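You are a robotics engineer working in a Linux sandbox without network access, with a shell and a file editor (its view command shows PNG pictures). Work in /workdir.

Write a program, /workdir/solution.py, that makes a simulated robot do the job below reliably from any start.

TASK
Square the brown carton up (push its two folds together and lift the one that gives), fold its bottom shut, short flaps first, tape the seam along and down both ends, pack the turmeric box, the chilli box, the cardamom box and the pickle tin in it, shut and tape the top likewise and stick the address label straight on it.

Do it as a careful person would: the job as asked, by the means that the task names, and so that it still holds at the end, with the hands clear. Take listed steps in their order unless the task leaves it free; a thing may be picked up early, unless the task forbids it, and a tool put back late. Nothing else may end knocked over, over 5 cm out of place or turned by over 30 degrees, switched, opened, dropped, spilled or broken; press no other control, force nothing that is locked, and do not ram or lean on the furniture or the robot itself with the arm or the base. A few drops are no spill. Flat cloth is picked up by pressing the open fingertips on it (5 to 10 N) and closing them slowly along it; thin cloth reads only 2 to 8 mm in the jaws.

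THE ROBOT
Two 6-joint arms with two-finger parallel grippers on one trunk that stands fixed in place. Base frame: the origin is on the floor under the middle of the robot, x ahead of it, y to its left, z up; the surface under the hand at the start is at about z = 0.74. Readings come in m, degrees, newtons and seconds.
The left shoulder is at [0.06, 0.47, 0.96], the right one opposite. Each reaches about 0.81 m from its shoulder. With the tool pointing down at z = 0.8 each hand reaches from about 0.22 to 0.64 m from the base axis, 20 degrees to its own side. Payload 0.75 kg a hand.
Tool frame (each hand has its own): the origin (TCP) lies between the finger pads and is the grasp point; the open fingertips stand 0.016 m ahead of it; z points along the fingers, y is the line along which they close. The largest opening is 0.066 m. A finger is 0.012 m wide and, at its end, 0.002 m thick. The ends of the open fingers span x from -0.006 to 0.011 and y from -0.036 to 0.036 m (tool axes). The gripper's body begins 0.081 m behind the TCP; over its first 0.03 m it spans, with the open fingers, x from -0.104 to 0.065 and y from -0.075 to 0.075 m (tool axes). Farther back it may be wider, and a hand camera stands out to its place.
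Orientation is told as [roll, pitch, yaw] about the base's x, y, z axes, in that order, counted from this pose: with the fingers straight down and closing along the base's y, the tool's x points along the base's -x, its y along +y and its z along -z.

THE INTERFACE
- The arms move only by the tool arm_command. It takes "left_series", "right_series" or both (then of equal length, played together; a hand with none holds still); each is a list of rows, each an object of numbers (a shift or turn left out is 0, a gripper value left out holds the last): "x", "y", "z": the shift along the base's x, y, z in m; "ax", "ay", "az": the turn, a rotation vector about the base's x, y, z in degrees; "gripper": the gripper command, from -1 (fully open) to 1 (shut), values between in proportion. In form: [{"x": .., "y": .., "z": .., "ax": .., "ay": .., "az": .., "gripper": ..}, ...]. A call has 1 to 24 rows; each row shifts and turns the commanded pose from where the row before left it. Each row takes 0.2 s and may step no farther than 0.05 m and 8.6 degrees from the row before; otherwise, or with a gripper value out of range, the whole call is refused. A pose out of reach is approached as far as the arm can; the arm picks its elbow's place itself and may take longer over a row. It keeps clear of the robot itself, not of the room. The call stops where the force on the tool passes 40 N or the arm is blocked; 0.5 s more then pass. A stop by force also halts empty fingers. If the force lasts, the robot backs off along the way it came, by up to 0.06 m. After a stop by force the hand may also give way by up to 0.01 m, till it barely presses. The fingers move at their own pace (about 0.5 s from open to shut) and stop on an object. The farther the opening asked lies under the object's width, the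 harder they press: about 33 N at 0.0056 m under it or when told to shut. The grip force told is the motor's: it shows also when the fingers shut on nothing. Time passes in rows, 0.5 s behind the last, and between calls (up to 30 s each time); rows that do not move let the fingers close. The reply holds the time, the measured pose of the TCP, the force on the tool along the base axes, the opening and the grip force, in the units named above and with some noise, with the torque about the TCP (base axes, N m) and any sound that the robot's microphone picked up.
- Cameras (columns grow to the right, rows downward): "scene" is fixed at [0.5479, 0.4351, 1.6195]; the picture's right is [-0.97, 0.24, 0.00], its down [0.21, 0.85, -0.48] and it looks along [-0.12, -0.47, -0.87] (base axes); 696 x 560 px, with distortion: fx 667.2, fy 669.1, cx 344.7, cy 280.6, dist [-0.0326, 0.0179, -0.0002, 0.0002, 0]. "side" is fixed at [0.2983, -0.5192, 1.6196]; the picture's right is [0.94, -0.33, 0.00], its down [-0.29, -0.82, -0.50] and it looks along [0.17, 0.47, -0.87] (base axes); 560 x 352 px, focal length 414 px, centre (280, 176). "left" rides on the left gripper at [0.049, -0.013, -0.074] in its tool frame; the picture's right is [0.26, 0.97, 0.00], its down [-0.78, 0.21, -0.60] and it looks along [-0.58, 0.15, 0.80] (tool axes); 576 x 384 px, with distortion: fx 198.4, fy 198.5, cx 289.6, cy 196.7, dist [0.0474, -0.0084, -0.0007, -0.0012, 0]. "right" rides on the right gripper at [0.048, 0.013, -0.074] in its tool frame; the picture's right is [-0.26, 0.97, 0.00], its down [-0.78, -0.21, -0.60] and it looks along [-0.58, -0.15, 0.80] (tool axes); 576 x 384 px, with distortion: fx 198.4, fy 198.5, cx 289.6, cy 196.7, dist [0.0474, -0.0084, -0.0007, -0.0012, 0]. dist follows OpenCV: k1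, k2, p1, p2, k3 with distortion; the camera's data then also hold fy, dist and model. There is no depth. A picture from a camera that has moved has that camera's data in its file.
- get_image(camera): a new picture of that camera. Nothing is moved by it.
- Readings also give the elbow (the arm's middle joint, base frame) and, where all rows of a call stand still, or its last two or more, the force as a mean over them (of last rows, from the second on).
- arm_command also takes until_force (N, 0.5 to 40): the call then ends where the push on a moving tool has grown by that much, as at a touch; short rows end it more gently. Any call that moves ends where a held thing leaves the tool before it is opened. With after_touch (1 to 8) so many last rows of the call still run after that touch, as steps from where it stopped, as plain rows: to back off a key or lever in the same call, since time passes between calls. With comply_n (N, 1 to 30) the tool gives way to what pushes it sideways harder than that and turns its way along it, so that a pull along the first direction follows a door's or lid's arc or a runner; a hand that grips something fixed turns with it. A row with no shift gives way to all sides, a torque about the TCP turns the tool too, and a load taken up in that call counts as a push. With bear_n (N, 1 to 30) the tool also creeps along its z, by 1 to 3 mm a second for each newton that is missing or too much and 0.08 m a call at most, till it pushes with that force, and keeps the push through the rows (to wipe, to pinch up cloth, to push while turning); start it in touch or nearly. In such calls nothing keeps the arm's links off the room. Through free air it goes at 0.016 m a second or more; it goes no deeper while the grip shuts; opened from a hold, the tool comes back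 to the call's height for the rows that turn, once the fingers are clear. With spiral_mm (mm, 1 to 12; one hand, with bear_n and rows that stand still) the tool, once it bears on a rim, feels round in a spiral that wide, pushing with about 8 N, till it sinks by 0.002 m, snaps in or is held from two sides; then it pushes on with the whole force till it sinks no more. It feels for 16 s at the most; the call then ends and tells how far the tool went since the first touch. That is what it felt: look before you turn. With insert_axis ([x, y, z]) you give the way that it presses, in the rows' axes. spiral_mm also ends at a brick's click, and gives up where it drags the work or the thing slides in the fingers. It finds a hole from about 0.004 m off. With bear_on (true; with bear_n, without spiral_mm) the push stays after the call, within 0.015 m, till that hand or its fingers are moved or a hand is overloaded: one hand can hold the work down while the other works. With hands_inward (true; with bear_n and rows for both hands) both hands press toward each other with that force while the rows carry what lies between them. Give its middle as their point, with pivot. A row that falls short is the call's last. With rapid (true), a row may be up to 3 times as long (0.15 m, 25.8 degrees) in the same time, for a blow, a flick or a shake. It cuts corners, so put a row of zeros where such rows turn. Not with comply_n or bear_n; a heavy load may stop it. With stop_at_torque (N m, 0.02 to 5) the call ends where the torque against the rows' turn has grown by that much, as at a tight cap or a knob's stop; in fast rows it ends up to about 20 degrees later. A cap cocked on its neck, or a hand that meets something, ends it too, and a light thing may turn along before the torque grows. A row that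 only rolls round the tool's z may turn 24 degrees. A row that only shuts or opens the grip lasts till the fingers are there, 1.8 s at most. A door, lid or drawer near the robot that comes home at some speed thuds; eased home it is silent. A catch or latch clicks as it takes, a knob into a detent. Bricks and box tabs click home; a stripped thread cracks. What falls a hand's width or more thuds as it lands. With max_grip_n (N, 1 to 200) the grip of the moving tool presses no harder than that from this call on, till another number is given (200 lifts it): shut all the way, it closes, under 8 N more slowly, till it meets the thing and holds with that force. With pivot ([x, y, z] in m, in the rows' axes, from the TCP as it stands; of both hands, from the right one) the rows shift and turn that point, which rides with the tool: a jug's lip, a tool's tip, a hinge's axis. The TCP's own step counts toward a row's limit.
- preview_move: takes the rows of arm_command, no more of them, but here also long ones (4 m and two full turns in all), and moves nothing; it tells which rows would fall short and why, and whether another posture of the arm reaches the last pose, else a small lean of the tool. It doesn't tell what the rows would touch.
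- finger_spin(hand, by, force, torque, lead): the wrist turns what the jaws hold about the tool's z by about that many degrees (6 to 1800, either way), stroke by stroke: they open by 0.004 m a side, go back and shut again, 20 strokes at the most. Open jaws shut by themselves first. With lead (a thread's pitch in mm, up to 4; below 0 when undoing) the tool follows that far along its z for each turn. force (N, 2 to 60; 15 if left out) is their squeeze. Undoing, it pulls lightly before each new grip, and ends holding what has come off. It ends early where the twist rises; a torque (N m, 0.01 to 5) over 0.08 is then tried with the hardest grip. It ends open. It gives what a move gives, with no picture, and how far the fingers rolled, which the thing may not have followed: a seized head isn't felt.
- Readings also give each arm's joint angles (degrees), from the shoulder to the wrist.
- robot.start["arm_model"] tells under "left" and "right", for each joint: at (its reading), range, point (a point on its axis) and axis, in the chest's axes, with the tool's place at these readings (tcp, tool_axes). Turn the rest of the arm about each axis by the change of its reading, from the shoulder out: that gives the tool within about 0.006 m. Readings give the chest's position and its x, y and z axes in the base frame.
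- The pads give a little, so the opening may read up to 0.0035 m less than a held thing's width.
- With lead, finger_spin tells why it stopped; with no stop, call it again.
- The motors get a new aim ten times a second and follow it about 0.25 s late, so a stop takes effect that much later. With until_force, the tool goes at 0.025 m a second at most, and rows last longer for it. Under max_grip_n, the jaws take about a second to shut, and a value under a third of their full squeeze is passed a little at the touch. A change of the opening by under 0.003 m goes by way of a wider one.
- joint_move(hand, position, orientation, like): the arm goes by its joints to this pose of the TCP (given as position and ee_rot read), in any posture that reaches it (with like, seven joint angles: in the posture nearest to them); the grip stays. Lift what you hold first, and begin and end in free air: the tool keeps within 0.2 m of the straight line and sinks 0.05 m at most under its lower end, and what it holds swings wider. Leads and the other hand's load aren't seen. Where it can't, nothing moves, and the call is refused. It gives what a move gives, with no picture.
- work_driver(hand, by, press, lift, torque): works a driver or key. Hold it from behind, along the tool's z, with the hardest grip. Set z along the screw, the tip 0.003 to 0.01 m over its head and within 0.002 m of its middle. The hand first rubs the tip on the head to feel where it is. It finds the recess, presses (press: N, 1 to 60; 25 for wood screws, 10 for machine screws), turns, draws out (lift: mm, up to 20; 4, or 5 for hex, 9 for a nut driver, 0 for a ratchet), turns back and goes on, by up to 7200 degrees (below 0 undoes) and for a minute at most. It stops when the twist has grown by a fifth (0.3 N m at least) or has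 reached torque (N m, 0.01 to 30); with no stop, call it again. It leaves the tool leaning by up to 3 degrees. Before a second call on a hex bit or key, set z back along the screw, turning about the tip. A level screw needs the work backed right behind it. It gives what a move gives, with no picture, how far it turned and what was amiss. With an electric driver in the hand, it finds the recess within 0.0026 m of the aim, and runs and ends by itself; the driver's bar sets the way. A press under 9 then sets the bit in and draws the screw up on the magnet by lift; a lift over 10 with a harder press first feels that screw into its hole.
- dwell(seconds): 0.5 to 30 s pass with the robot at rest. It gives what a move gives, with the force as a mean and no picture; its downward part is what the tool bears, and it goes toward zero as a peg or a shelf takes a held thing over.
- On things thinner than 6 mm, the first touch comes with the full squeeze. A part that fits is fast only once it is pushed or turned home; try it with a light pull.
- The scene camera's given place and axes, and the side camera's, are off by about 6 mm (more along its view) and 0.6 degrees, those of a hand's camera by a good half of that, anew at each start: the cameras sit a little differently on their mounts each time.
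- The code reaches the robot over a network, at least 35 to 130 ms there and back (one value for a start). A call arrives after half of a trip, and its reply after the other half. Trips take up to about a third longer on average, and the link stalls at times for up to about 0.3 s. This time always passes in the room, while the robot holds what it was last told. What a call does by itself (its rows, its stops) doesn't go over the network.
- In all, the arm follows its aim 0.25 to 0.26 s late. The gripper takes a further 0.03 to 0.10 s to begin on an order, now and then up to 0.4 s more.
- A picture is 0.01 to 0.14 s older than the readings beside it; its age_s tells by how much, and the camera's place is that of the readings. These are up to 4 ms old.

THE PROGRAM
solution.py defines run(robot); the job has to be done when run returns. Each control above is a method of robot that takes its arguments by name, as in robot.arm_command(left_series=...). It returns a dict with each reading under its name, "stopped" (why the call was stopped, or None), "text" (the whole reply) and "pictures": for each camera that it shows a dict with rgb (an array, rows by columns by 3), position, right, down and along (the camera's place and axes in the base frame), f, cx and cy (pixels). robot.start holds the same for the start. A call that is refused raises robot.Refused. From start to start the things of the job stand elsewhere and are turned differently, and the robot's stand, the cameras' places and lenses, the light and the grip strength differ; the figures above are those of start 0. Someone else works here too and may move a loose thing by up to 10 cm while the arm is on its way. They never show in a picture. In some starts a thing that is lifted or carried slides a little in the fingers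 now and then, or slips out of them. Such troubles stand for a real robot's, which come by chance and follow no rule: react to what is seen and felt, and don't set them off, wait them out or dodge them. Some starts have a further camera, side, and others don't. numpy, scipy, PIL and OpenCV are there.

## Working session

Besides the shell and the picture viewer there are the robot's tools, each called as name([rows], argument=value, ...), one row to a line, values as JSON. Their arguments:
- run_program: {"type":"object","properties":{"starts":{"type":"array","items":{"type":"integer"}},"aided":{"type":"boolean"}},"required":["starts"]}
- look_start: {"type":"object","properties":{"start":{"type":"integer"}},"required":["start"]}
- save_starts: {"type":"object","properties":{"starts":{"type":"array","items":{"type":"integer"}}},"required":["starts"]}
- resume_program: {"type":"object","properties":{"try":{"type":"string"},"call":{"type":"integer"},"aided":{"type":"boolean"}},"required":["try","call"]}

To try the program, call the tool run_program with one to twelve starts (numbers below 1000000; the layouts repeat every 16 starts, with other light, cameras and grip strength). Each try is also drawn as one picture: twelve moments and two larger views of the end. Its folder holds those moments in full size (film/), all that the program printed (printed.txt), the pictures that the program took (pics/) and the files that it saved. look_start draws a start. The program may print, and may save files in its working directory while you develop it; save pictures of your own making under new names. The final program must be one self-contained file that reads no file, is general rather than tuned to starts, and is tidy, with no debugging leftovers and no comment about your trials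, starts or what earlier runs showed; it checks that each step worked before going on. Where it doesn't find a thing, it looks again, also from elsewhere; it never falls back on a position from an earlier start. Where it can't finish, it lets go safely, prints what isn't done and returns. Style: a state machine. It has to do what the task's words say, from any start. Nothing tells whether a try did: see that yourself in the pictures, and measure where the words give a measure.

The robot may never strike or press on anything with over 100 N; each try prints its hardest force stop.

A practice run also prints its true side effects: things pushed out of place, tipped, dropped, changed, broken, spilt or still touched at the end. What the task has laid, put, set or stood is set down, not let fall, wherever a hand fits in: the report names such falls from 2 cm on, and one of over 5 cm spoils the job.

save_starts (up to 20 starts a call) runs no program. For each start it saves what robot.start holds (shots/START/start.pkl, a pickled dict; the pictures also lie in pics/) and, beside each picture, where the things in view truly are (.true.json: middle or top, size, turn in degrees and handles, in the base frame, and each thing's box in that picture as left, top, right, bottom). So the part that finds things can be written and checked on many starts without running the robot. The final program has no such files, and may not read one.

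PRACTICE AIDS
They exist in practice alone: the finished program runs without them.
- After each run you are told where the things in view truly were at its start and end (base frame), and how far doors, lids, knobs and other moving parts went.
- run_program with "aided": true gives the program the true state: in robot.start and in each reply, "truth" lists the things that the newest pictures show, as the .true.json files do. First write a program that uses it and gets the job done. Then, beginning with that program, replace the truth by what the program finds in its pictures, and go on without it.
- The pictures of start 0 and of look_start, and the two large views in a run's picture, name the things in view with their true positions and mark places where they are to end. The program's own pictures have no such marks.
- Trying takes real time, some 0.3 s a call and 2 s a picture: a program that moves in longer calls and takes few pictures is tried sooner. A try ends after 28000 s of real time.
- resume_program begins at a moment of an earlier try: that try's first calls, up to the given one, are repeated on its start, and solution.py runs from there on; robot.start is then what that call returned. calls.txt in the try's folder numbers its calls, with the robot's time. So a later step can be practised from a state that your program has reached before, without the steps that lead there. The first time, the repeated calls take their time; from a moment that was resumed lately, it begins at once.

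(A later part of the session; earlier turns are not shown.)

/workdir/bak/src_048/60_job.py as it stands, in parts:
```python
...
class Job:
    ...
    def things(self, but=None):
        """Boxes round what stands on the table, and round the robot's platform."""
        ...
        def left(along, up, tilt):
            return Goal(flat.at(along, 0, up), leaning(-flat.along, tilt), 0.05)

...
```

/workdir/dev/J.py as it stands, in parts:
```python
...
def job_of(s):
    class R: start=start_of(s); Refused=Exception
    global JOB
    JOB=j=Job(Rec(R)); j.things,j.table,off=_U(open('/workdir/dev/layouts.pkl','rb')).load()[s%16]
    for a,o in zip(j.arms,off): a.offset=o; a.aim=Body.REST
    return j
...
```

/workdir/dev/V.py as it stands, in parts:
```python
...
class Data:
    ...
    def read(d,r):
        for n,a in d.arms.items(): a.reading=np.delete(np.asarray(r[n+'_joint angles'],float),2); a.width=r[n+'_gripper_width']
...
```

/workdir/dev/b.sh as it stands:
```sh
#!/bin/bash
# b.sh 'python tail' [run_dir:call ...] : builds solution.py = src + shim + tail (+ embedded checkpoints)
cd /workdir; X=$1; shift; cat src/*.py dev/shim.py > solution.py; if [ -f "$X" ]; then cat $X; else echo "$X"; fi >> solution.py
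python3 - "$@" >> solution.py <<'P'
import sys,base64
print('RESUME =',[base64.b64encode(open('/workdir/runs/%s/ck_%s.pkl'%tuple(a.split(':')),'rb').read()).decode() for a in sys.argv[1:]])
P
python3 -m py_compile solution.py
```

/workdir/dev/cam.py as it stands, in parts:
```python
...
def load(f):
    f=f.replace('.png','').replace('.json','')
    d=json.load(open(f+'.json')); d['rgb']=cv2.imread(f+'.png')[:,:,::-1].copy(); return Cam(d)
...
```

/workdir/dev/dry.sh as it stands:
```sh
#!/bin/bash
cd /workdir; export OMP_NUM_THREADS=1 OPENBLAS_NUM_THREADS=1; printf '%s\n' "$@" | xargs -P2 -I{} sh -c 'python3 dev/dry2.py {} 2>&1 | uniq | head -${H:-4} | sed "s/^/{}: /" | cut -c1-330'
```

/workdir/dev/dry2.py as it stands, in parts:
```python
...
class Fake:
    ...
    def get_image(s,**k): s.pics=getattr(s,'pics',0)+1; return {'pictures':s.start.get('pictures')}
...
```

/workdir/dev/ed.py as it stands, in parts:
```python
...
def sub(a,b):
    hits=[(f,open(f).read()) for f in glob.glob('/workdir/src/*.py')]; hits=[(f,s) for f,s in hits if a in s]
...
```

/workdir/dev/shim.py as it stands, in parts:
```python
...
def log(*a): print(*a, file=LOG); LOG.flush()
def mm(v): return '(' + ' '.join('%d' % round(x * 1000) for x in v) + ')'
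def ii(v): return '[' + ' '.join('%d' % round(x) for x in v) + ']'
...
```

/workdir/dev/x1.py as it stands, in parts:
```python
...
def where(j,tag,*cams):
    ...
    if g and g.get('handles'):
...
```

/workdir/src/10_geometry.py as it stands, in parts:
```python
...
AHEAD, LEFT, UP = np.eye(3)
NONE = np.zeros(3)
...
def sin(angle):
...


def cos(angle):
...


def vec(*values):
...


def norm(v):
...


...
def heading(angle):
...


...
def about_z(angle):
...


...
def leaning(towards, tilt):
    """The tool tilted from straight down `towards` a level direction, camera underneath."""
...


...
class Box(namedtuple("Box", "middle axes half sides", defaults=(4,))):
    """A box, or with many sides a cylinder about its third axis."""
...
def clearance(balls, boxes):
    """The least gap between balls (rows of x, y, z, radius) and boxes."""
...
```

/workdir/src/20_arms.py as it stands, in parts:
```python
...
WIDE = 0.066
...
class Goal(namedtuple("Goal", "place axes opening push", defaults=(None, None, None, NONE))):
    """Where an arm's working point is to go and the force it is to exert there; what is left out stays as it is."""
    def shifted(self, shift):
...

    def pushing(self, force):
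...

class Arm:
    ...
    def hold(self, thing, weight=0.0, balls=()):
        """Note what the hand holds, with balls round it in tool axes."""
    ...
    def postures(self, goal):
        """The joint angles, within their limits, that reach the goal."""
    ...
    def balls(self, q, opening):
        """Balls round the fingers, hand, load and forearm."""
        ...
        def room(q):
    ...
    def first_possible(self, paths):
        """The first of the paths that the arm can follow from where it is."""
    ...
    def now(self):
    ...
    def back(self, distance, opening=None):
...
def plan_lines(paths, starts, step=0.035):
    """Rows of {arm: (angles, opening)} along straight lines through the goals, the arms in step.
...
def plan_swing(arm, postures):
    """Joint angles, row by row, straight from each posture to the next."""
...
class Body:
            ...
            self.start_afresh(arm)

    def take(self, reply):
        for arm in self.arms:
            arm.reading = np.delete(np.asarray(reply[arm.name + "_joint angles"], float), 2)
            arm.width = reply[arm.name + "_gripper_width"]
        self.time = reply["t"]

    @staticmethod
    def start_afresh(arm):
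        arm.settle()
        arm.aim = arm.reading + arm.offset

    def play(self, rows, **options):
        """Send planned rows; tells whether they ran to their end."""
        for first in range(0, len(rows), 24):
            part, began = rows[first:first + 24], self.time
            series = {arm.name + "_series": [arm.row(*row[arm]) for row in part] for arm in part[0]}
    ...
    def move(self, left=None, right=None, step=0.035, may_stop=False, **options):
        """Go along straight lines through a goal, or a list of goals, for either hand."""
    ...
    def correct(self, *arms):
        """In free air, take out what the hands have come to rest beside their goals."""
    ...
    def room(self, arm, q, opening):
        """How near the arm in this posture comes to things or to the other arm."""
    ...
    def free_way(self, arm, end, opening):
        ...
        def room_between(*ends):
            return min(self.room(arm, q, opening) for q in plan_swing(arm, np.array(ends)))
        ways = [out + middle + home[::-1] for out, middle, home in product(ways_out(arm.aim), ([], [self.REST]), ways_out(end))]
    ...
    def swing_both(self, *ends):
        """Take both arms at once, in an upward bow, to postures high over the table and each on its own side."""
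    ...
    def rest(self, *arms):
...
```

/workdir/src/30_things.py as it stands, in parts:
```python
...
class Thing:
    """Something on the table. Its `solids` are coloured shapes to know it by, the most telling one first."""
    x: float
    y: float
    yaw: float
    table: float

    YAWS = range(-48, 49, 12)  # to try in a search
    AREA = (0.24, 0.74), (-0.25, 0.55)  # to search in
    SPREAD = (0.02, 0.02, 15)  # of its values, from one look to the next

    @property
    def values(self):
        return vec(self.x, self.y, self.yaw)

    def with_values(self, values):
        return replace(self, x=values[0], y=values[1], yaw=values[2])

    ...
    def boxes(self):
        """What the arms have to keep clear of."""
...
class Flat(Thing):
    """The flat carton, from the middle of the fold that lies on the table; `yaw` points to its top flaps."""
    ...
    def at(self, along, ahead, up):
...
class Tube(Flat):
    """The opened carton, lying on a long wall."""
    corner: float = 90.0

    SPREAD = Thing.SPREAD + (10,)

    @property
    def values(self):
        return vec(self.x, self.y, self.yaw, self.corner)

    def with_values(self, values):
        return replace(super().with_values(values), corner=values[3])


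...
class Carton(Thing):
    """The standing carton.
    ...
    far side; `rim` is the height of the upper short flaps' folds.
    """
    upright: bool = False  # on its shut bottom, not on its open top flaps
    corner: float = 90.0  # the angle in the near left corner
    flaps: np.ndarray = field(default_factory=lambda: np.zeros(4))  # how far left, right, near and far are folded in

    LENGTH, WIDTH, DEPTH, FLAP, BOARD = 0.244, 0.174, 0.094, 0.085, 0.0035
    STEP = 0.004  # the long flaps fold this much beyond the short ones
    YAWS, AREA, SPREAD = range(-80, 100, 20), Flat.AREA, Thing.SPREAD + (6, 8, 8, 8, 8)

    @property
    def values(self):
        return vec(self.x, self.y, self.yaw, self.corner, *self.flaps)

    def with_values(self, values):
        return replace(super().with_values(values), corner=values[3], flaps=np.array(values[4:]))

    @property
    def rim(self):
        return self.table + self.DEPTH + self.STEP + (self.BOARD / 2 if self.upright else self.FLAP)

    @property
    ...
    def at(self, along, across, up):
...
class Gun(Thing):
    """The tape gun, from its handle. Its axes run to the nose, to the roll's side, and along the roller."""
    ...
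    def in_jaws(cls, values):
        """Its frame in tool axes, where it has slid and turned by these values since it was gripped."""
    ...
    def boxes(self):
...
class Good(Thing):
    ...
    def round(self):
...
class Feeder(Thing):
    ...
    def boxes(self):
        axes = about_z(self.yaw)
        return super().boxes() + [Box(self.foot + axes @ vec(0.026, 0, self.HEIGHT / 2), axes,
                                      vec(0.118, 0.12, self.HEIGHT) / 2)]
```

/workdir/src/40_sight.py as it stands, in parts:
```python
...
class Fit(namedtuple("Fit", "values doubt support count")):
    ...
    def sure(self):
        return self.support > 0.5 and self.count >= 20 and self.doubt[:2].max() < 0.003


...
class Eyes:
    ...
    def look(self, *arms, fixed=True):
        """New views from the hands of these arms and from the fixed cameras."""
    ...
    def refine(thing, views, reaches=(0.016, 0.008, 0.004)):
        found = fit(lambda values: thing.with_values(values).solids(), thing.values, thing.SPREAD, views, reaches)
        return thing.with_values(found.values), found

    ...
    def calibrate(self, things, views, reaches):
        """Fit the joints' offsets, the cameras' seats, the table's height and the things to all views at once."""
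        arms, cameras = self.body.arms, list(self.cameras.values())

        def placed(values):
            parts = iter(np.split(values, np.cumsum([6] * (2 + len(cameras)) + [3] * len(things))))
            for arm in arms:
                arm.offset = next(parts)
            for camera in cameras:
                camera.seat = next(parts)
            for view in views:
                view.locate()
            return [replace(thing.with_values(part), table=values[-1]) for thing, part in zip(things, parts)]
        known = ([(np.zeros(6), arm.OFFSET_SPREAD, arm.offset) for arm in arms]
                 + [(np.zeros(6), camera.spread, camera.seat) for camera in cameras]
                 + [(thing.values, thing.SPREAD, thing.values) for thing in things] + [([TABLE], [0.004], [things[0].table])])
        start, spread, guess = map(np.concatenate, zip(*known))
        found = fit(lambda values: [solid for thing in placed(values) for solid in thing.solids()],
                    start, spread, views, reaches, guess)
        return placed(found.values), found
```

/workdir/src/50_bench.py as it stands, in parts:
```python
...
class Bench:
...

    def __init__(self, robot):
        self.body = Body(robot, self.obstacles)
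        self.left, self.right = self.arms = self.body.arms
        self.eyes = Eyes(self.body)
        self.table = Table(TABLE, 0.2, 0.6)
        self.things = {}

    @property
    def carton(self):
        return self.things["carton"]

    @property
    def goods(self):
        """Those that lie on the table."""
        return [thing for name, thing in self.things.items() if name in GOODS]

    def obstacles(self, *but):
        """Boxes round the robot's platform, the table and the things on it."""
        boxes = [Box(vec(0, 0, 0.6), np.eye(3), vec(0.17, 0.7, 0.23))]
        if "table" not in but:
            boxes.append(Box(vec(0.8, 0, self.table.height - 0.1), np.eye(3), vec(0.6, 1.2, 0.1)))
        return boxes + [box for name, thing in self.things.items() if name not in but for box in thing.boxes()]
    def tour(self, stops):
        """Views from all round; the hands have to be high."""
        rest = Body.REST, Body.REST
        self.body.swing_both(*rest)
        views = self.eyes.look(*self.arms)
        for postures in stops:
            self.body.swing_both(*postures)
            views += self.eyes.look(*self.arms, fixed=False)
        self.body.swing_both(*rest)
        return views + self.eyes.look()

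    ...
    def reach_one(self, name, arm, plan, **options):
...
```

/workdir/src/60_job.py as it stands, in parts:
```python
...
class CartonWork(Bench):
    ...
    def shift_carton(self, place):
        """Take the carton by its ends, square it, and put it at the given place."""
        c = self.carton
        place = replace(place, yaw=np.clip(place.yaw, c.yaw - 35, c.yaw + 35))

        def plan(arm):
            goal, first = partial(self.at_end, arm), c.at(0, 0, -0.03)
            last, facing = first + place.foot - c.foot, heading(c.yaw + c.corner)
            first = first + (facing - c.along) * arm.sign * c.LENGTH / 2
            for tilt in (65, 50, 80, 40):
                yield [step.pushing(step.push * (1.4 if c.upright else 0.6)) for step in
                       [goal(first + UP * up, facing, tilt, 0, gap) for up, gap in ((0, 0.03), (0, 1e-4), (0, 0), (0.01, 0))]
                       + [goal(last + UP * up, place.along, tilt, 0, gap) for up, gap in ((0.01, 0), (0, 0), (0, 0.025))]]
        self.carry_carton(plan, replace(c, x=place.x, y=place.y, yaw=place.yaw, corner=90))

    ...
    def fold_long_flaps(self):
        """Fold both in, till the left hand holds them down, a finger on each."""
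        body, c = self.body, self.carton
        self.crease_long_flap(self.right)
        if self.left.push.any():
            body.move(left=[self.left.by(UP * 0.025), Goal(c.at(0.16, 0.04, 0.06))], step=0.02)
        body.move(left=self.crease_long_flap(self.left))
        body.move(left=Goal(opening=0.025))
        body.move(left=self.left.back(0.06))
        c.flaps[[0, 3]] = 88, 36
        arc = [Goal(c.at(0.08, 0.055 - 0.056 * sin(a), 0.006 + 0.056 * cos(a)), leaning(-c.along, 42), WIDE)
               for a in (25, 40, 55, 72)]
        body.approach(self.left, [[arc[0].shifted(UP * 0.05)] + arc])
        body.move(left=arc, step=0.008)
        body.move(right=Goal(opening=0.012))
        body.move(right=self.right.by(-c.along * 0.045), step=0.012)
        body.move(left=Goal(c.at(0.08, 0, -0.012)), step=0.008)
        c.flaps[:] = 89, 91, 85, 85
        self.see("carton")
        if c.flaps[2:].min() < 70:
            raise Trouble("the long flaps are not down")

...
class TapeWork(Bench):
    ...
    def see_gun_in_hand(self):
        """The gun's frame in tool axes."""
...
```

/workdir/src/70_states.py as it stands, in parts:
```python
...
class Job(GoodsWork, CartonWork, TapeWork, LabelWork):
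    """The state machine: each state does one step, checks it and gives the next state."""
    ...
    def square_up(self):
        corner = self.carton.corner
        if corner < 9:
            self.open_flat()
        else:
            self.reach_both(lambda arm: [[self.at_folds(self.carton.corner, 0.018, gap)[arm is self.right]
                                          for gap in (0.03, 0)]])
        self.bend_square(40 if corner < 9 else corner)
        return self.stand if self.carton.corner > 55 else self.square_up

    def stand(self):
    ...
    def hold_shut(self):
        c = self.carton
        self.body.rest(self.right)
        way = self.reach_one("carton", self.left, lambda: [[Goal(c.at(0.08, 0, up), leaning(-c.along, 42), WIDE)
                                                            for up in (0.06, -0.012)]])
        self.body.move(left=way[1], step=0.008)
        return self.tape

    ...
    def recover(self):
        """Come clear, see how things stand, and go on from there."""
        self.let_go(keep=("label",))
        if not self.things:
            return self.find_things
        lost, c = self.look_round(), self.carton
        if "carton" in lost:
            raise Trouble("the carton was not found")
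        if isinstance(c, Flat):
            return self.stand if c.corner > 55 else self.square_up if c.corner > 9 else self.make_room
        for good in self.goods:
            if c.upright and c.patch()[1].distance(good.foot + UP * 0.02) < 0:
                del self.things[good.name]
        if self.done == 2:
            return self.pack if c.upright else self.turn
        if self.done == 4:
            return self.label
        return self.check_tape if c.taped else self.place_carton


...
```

```bash
cd /workdir && for s in 4 5 10 11; do echo "--- $s"; grep -A1 "fold_long_flaps" runs/054_start$s/log.txt | cut -c1-200 | sed -n 7,14p; done; cat dev/mock.py; cat dev/dry2.py | head -60
```

```text
--- 4
   a 187 fold_long_flaps:1564 l (424 -113 1029) e(-1 -2 1) [55 44 34 10 61 -12] 5.7s
   m 188 fold_long_flaps:1565 | l (413 -115 959) e(15 9 14) F[6 -4 9] w65.7 q5=41
   m 189 fold_long_flaps:1566 | r (441 -288 949) e(0 1 4) F[-5 -1 6] w10.6 q5=111
   m 190 fold_long_flaps:1567 | r (458 -329 943) e(-2 1 -1) F[-10 2 3] w11.3 q5=116
   m 191 fold_long_flaps:1568 | l (412 -123 945) e(15 2 35) F[5 -2 15] w65.7 q5=34
  see 195 carton moved 11.8 Carton (422 -197) yaw 26.6 corner 89.9 flaps [89 91 81 80] sup 0.61 n 360 doubt (3 5) cpu 1.1  | true (342 -235 876) y-64.0 t89 bbf=69 fbf=82 lbf=89 lw=88 rbf=91
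--
   m 307 fold_long_flaps:1558 | l (426 -86 973) e(-2 0 3) F[-2 1 -5] w2.5 q5=-40
--- 5
   a 189 fold_long_flaps:1564 l (411 -106 1030) e(1 1 0) [58 39 45 3 57 -7] 6.7s
   m 190 fold_long_flaps:1565 | l (396 -111 958) e(13 10 12) F[3 1 9] w66.0 q5=40
   m 191 fold_long_flaps:1566 | r (435 -283 948) e(0 0 3) F[-3 -1 7] w11.6 q5=112
   m 192 fold_long_flaps:1567 | r (453 -323 944) e(-3 0 -2) F[-10 1 3] w12.3 q5=116
   m 193 fold_long_flaps:1568 | l (392 -118 940) e(10 4 29) F[4 -2 14] w66.0 q5=33
  see 197 carton moved 5.0 Carton (416 -193) yaw 28.6 corner 89.3 flaps [89 91 84 80] sup 0.66 n 369 doubt (3 5) cpu 1.0  | true (336 -231 876) y-60.0 t90 bbf=80 fbf=85 lbf=89 lw=88 rbf=93
--
   m 509 fold_long_flaps:1557 | l (377 -29 900) e(-2 -2 1) F[5 -6 -5] w34.8 q5=-36
--- 10
   a 243 fold_long_flaps:1564 l (402 -106 1033) e(0 -2 2) [60 38 47 -1 53 -6] 5.3s
   m 244 fold_long_flaps:1565 | l (389 -111 959) e(14 8 11) F[5 -1 9] w65.9 q5=35
   m 245 fold_long_flaps:1566 | r (424 -282 950) e(0 0 3) F[-2 -2 7] w11.4 q5=110
   m 246 fold_long_flaps:1567 | r (443 -322 944) e(-2 -1 -3) F[-8 2 3] w12.5 q5=115
   m 247 fold_long_flaps:1568 | l (383 -119 939) e(9 1 26) F[3 -3 14] w65.5 q5=29
  see 251 carton moved 1.6 Carton (409 -191) yaw 27.5 corner 90.7 flaps [89 91 86 86] sup 0.71 n 422 doubt (3 4) cpu 1.1  | true (331 -230 876) y-62.0 t90 bbf=85 fbf=86 lbf=89 lw=89 rbf=90
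--
   m 542 fold_long_flaps:1557 | l (370 -30 904) e(-2 -4 3) F[4 -6 -5] w35.0 q5=-40
--- 11
   a 153 fold_long_flaps:1564 l (407 -101 1033) e(1 0 3) [57 36 48 6 51 -4] 6.3s
   m 154 fold_long_flaps:1565 | l (397 -109 959) e(16 6 11) F[6 -4 9] w65.9 q5=35
   m 155 fold_long_flaps:1566 | r (434 -279 950) e(-1 0 3) F[-3 -1 3] w12.1 q5=111
   m 156 fold_long_flaps:1567 | r (455 -316 944) e(-2 1 -2) F[-9 1 1] w12.5 q5=115
   m 157 fold_long_flaps:1568 | l (396 -114 946) e(17 2 34) F[4 -2 15] w65.9 q5=29
  see 161 carton moved 9.2 Carton (412 -188) yaw 30.5 corner 89.0 flaps [89 91 81 81] sup 0.55 n 314 doubt (4 5) cpu 1.0  | true (339 -231 876) y-60.0 t90 bbf=68 fbf=81 lbf=89 lw=87 rbf=91
def _survey(j):
    j.tour(j.TOUR); j.things, j.table, off = _U(open('/workdir/dev/layouts.pkl','rb')).load()[ST % 16]
    if ST >= 16: rng = np.random.default_rng(ST); off = [rng.normal(size=6) * a.OFFSET_SPREAD * .9 for a in j.arms]
    for a, o in zip(j.arms, off): a.offset = o; j.body.start_afresh(a)
Bench.survey = _survey
def _search(e, thing, views, others=()):
    e.last = ''; e.seen = replace(thing); return e.seen, Fit(thing.values, np.zeros(3), 1, 100)
Eyes.search = _search
fit = lambda build, start, *a, **k: Fit(np.array(start, float) + (vec(0,0,0,0,2,0) if len(start) == 6 else 0), np.zeros(3), 1, 100)
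View.deeper_brown = lambda v, p, o: np.ones(len(p))
Arm.strain = lambda a, q: np.zeros(6)
"""dry run of solution.py on a kinematic fake: dry2.py START [START...] or run:call"""
import sys,os,pickle,numpy as np,json,glob,types,traceback,time
arg=sys.argv[1]; D='/tmp/dry/'+arg.replace(':','_'); os.makedirs(D,exist_ok=True); os.chdir(D)
M=types.ModuleType('solution'); sys.modules['solution']=M; M.DRY=True; exec(compile(open('/workdir/solution.py').read(),'/workdir/solution.py','exec'),M.__dict__)
ST=int(arg.split(':')[0].split('start')[-1])
class Fake:
    class Refused(Exception): pass
    def __init__(s):
        s.start=pickle.load(open('/workdir/shots/%d/start.pkl'%(ST%32),'rb'))
        if ':' in arg:
            r,c=arg.split(':'); s.start.update(M._U(open(f'/workdir/runs/{r}/ck_{c}.pkl','rb')).load()[2])
        s.L=dict(s.start); s.A={h:M.Arm(h) for h in ('left','right')}; s.q={h:np.delete(s.start[h+'_joint angles'],2) for h in s.A}
        for a in s.A.values(): a.point=np.zeros(3); a.LOW=a.LOW-4; a.HIGH=a.HIGH+4
        s.c={h:s.A[h].pose(s.q[h]) for h in s.A}
    def arm_command(s,**k):
        names=[f.name for f in traceback.extract_stack()]
        for h,a in s.A.items():
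            for r in k.get(h+'_series',[]):
                s.c[h]=M.Goal(s.c[h].place+[r.get(x,0) for x in 'xyz'],M.turn([r.get('a'+x,0) for x in 'xyz'])@s.c[h].axes)
                P=a.postures(s.c[h])
                if not P: M.log('  !! fake: out of reach',h,M.ii(s.q[h]))
                c=min(P or [s.q[h]],key=lambda q:abs(q-s.q[h]).sum()); s.q[h]=np.clip(s.q[h],c-a.FRICTION,c+a.FRICTION)
                if 'gripper' in r:
                    w=round((1-r['gripper'])*.033,4)
                    if w==0:
                        f=sys._getframe()
                        while f and f.f_code.co_name!='lift_good': f=f.f_back
                        w=f.f_locals['good'].size[1] if f else .0217 if 'take_gun' in names else .0024 if 'crease_long_flap' in names else .0065 if 'fold_short_flaps' in names else 0
                    s.L[h+'_gripper_width']=w
            s.L[h+'_joint angles']=list(np.insert(s.q[h],2,0))
        s.L['t']=round(s.L['t']+.2*len(k.get('left_series') or k.get('right_series'))+.8,1); s.L['stopped']=None
        return dict(s.L)
    def joint_move(s,hand,like,**k):
        s.q[hand]=np.delete(like,2); s.c[hand]=s.A[hand].pose(s.q[hand]); s.L[hand+'_joint angles']=like; s.L['t']+=2; return dict(s.L)
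    def dwell(s,**k): return dict(s.L)
    def get_image(s,**k): s.pics=getattr(s,'pics',0)+1; return {'pictures':s.start.get('pictures')}
exec(open('/workdir/dev/mock.py').read(),M.__dict__); M.ST=ST
F=Fake(); M.run(F); print(arg,'dry ok, t',F.L['t'],'pics',F.pics,'cpu %.0f'%time.process_time(), dict(M.SEEN))
```

```bash
cd /workdir && cat > /tmp/k.py <<'E'
exec(open('/workdir/dev/J.py').read())
j=job_of(5); R=j.right; L=j.left; R.offset=L.offset=np.zeros(6); gun=j.things.pop('gun'); jaws=Gun.in_jaws(np.zeros(6)); R.point=jaws.at(Gun.ROLLER)
R.hold(gun,4,[(*jaws.at(b[:3]),b[3]) for b in gun.BALLS])
for upright in (False,True):
  c=j.things['carton']=Carton(.415,-.19,27,.74,upright,90,np.full(4,90.))
  def roller(along,up,lean):
    nose=-UP*cos(lean)-c.along*sin(lean); axes=np.column_stack([nose,np.cross(-c.across,nose),-c.across]); return Goal(c.at(along,0,up),axes@jaws.axes.T)
  for slant in range(48,75,4):
    P=L.postures(Goal(c.at(.075,.064,.011),leaning(-heading(c.yaw+slant),63)))
    if P: L.aim=P[0]; L.width=.01; print('slant',slant,ii(P[0])); break
  for a,u,l in [(-.165,-.04,-8),(-.165,-.04,-35),(-.165,-.04,-50),(-.165,-.04,-60),(-.12,.03,-50),(-.1,.018,0),(.12,.018,10),(.17,0,52),(.17,0,70),(.17,0,85),(.136,-.045,70),(.136,-.045,80),(.136,-.045,90)]:
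    print(upright,a,u,l,[(ii(q),round(1000*clearance(R.balls(q,.02),j.obstacles('carton'))), round(1000*float((np.linalg.norm(R.balls(q,.02)[:,None,:3]-L.balls(L.aim,.01)[:,:3],axis=2)-R.balls(q,.02)[:,3:]-L.balls(L.aim,.01)[:,3]).min()))) for q in R.postures(roller(a,u,l)) if q[4]<0])
E
python3 /tmp/k.py; for s in 1 4 5 11; do grep "== " runs/054_start$s/log.txt | grep -m2 "tape call"; done
```

```text
slant 48 [42 54 47 65 62 -88]
False -0.165 -0.04 -8 [('[-1 0 131 -39 -48 37]', 125, 228)]
False -0.165 -0.04 -35 [('[-13 13 125 -49 -59 66]', 119, 232)]
False -0.165 -0.04 -50 [('[-17 22 121 -50 -64 78]', 108, 233)]
False -0.165 -0.04 -60 [('[-19 28 119 -51 -67 85]', 87, 234)]
False -0.12 0.03 -50 [('[-11 7 125 -49 -54 84]', 178, 185)]
False -0.1 0.018 0 [('[17 -14 131 -21 -29 19]', 184, 161)]
False 0.12 0.018 10 [('[67 -1 116 63 -46 -63]', 156, 38)]
False 0.17 0 52 [('[84 28 89 74 -61 -111]', 144, 30)]
False 0.17 0 70 [('[86 37 82 74 -63 -127]', 116, 36)]
False 0.17 0 85 [('[87 45 77 73 -65 -139]', 67, 46)]
False 0.136 -0.045 70 [('[84 38 91 68 -65 -116]', 74, 19)]
False 0.136 -0.045 80 [('[85 43 88 68 -66 -124]', 42, 28)]
False 0.136 -0.045 90 [('[86 48 85 67 -68 -132]', 13, 39)]
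slant 48 [42 61 50 70 58 -98]
True -0.165 -0.04 -8 [('[-1 14 135 -32 -63 24]', 41, 228)]
True -0.165 -0.04 -35 [('[-13 27 126 -43 -69 54]', 36, 232)]
True -0.165 -0.04 -50 [('[-17 36 120 -47 -73 67]', 24, 233)]
True -0.165 -0.04 -60 [('[-19 42 116 -48 -75 76]', 4, 234)]
True -0.12 0.03 -50 [('[-11 20 128 -43 -66 71]', 94, 185)]
True -0.1 0.018 0 [('[17 -2 139 -14 -47 9]', 100, 161)]
True 0.12 0.018 10 [('[67 8 123 51 -55 -46]', 76, 38)]
True 0.17 0 52 [('[84 36 92 68 -65 -99]', 69, 30)]
True 0.17 0 70 [('[86 47 82 70 -67 -117]', 33, 36)]
True 0.17 0 85 [('[87 55 75 70 -68 -131]', -13, 46)]
True 0.136 -0.045 70 [('[84 49 90 64 -69 -107]', 4, 19)]
True 0.136 -0.045 80 [('[85 54 85 65 -70 -116]', -6, 28)]
True 0.136 -0.045 90 [('[86 60 80 65 -71 -125]', -38, 39)]
== tape call 206 t 286.9 cpu 23
== check_tape call 254 t 378.1 cpu 25
== tape call 195 t 304.2 cpu 23
== tape call 322 t 490.2 cpu 51
== tape call 197 t 296.9 cpu 23
== check_tape call 243 t 388.4 cpu 25
== tape call 161 t 254.6 cpu 22
== check_tape call 224 t 350.3 cpu 43
```

```bash
cd /workdir && cat dev/ed.py && cat > /tmp/e.py <<'E'
exec(open('/workdir/dev/ed.py').read())
sub('''        for postures in stops:
            self.body.swing_both(*postures)
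            views += self.eyes.look(*self.arms, fixed=False)
''','''        for number, postures in enumerate(stops):
            self.body.swing_both(*postures)
            views += self.eyes.look(*self.arms, fixed=number % 3 == 2)
''')
sub('''        return self.support > 0.5 and self.count >= 20 and self.doubt[:2].max() < 0.003''',
'''        return self.support > (0.35 if self.count > 120 else 0.5) and self.count >= 20 and self.doubt[:2].max() < 0.003''')
sub('''    YAWS, AREA, SPREAD = range(-80, 100, 20), Flat.AREA, Thing.SPREAD + (6, 8, 8, 8, 8)

    @property
    def values(self):
        return vec(self.x, self.y, self.yaw, self.corner, *self.flaps)
''','''    YAWS, AREA = range(-80, 100, 20), Flat.AREA

    @property
    def values(self):
        return vec(self.x, self.y, self.yaw, self.corner, *np.where(self.flaps < 10, 0, self.flaps))

    @property
    def spread(self):
        return Thing.spread + (6, *np.where(self.flaps < 10, 1.5, 8))  # uncreased flaps stand straight
''')
sub('''    SPREAD = (0.02, 0.02, 15)  # of''','''    spread = (0.02, 0.02, 15)  # of''')
sub('''    SPREAD = Thing.SPREAD + (10,)''','''    spread = Thing.spread + (10,)''')
sub('''thing.values, thing.SPREAD, views''','''thing.values, thing.spread, views''')
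sub('''(thing.values, thing.SPREAD, thing.values)''','''(thing.values, thing.spread, thing.values)''')
sub('''        axes = about_z(self.yaw)
        return super().boxes() + [Box(self.foot + axes @ vec(0.026, 0, self.HEIGHT / 2), axes,
                                      vec(0.118, 0.12, self.HEIGHT) / 2)]''',
'''        axes = about_z(self.yaw)
        return [Box(self.foot + axes @ vec(ahead, 0, self.HEIGHT / 2), axes, vec(*size, self.HEIGHT) / 2)
                for ahead, size in ((0, self.LABEL[:2]), (0.026, (0.118, 0.12)))]''')
sub('''        arc = [Goal(c.at(0.08, 0.055 - 0.056 * sin(a), 0.006 + 0.056 * cos(a)), leaning(-c.along, 42), WIDE)
               for a in (25, 40, 55, 72)]''',
'''        arc = [Goal(c.at(0.08, 0.055 - 0.056 * sin(a), 0.006 + 0.056 * cos(a)), self.holding.axes, WIDE,
                    -(c.across * cos(a) + UP * sin(a)) * push) for a, push in ((25, 0), (40, 2), (55, 4), (72, 5))]''')
sub('''        body.move(left=Goal(c.at(0.08, 0, -0.012)), step=0.008)''','''        body.move(left=self.holding, step=0.008)''')
sub('''    @staticmethod
    def at_fold(flat''','''    @property
    def holding(self):
        """The left hand pressing the long flaps down, a finger on each."""
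        return Goal(self.carton.at(0.08, 0, 0.007), leaning(-self.carton.along, 42), WIDE, -UP * 17)

    @staticmethod
    def at_fold(flat''')
sub('''        c = self.carton
        self.body.rest(self.right)
        way = self.reach_one("carton", self.left, lambda: [[Goal(c.at(0.08, 0, up), leaning(-c.along, 42), WIDE)
                                                            for up in (0.06, -0.012)]])
        self.body.move(left=way[1], step=0.008)
''','''        self.body.rest(self.right)
        way = self.reach_one("carton", self.left, lambda: [[self.holding.shifted(UP * up).pushing(NONE) for up in (0.05, 0)]])
        self.body.move(left=[way[1], self.holding], step=0.008)
''')
sub('''        return self.stand if self.carton.corner > 55 else self.square_up
''','''        return self.judge_opening

    def judge_opening(self):
        c = self.carton
        if c.corner < 9:
            self.things["carton"] = Flat(c.x, c.y, c.yaw, c.table)
            return self.make_room
        return self.stand if c.corner > 48 else self.square_up
''')
sub('''            return self.stand if c.corner > 55 else self.square_up if c.corner > 9 else self.make_room''','''            return self.judge_opening''')
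sub('''            return min(self.room(arm, q, opening) for q in plan_swing(arm, np.array(ends)))''',
'''            return min(self.room(arm, q, opening) / (2 if abs(q[4]) < 14 else 1) for q in plan_swing(arm, np.array(ends)))''')
E
python3 /tmp/e.py; cat > dev/x20.py <<'E'
STOP = lambda j,n,k: (n=='recover' and k>1) or n=='check_tape'
def draw_tape(self):
    body, c, jaws = self.body, self.carton, self.see_gun_in_hand(); R=self.right
    R.point = jaws.at(Gun.ROLLER)
    def roller(along, up, lean, push_along=0.0, push_up=0.0):
        nose = -UP * cos(lean) - c.along * sin(lean)
        axes = np.column_stack([nose, np.cross(-c.across, nose), -c.across])
        return Goal(c.at(along, 0, up), axes @ jaws.axes.T, None, c.along * push_along + UP * push_up)
    def go(*a, step=.005, pic=False):
        body.play(plan_lines({R:[roller(*a)]},{R:R.aim},step)); L=body.robot.last; d=R.now.place-c.at(0,0,0); F=vec(*L['right_ft_force']); h=L.get('heard') or ''
        s=''
        if pic:
            body.robot.get_image(camera='right'); T=body.robot.truth
            s=' '.join('%s:%s'%(n[-9:],mm([(vec(*T[n]['centre'])-c.at(0,0,0))@x for x in (c.along,c.across,UP)])) for n in T if 'gun' in n or 'roll' in n or n=='brown carton')
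        log('  X', a, 'at', mm([d@c.along,d@c.across,d[2]]), 'F', ii([F@c.along,F@c.across,F[2]]), 'T %.2f'%(vec(*L['right_torque'])@c.across), 'w %.1f'%(R.width*1000), h, s); return h
    self.reach_one("carton", R, lambda: [[roller(-0.165, -0.04, -8)]])
    lean = -8 if round(body.robot.start['right_position'][0]*1e4) % 2 else -45
    for lean in (lean, -53-lean):
        go(-.165,-.045,lean,step=.02,pic=True)
        for F in (2,3,4,5,6,7,9):
            go(-.136,-.05,lean,F); go(-.136,-.012,lean,F,1,pic=F in (4,9))
            if R.width>.026: break
            go(-.15,-.012,lean); go(-.15,-.05,lean,step=.02)
    for a in ((-.15,-.04,-45),(-.136,-.04,-45,7),(-.136,-.008,-45,7,1),(-.134,.014,-45,5,1),(-.125,.03,-45,2),(-.12,.035,-8),(-.104,.03,-8),(-.102,.018,-8),(-.098,.018,-8,1,-7),(-.01,.018,-8,1,-7)): go(*a)
    on = Goal(c.at(0.075, 0.064, 0.011))
    aside = self.left.first_possible(
        [Goal(c.at(0.085, 0, 0.03)), Goal(c.at(0.1, 0.068, 0.035), leaning(-heading(c.yaw + slant), 63), 0.01),
         on.shifted(UP * 0.009), on.pushing(-UP * 10), Goal(c.at(0.06, 0.064, 0))] for slant in range(48, 75, 4))
    body.move(left=aside[:2]); body.correct(self.left); body.move(left=aside[2:4], step=0.01)
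    for a in ((.09,.018,0,1,-7),(.124,.018,5,2,-7),(.14,.02,12,2),(.17,.02,25)): go(*a)
    go(.17,.004,66,pic=True); go(.152,-.006,66)
    for F in (3,5,7,9):
        go(.136,-.008,66,-F,-1); go(.136,-.04,66,-F,-2,pic=True)
        if R.width>.026: break
        go(.16,-.04,66); go(.16,-.008,66,step=.02)
    body.move(right=[roller(0.16, -0.036, 38), roller(0.16, -0.05, 14), roller(0.19, -0.055, 14), roller(0.195, 0.06, 20)], step=0.012)
    c.flaps[:] = 90
    body.move(left=self.left.back(0.1)); body.rest(self.left)
Job.draw_tape = draw_tape
E
dev/b.sh dev/x20.py && H=3 dev/dry.sh 1 4 | tail; python3 -c "
import pickle
for s in (1,2,4,6,11,12,14): print(s, round(pickle.load(open('/workdir/shots/%d/start.pkl'%s,'rb'))['right_position'][0]*1e4)%2)"
```

```text
import glob
def sub(a,b):
    hits=[(f,open(f).read()) for f in glob.glob('/workdir/src/*.py')]; hits=[(f,s) for f,s in hits if a in s]
    assert len(hits)==1 and hits[0][1].count(a)==1,(a,[(f,s.count(a)) for f,s in hits]); f,s=hits[0]; open(f,'w').write(s.replace(a,b))
def redef(name,new):
    """replace a whole def (with its decorators) by new text"""
    import ast
    found=[]
    for f in glob.glob('/workdir/src/*.py'):
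        s=open(f).read()
        for top in ast.parse(s).body:
            for n,full in [(top,getattr(top,'name',''))]+[(m,top.name+'.'+getattr(m,'name','')) for m in (top.body if isinstance(top,ast.ClassDef) else [])]:
                if full==name or full.endswith('.'+name): found.append((f,s,n))
    assert len(found)==1,(name,len(found)); f,s,n=found[0]; L=s.split('\n'); a=min([n.lineno]+[d.lineno for d in n.decorator_list])-1
    new=new.strip('\n'); L[a:n.end_lineno+(0 if new else 1)]=new.split('\n') if new else []; open(f,'w').write('\n'.join(L))
1: halted
1: 1 dry ok, t 471.4 pics 98 cpu 3 {'find_things': 1, 'make_room': 4, 'square_up': 1, 'judge_opening': 1, 'stand': 1, 'place_carton': 1, 'shut': 1, 'tape': 1, 'check_tape': 1}
4: halted
4: 4 dry ok, t 500.2 pics 101 cpu 4 {'find_things': 1, 'make_room': 5, 'square_up': 1, 'judge_opening': 1, 'stand': 1, 'place_carton': 1, 'shut': 1, 'tape': 1, 'check_tape': 1}
1 1
2 1
4 0
6 1
11 1
12 0
14 0
```

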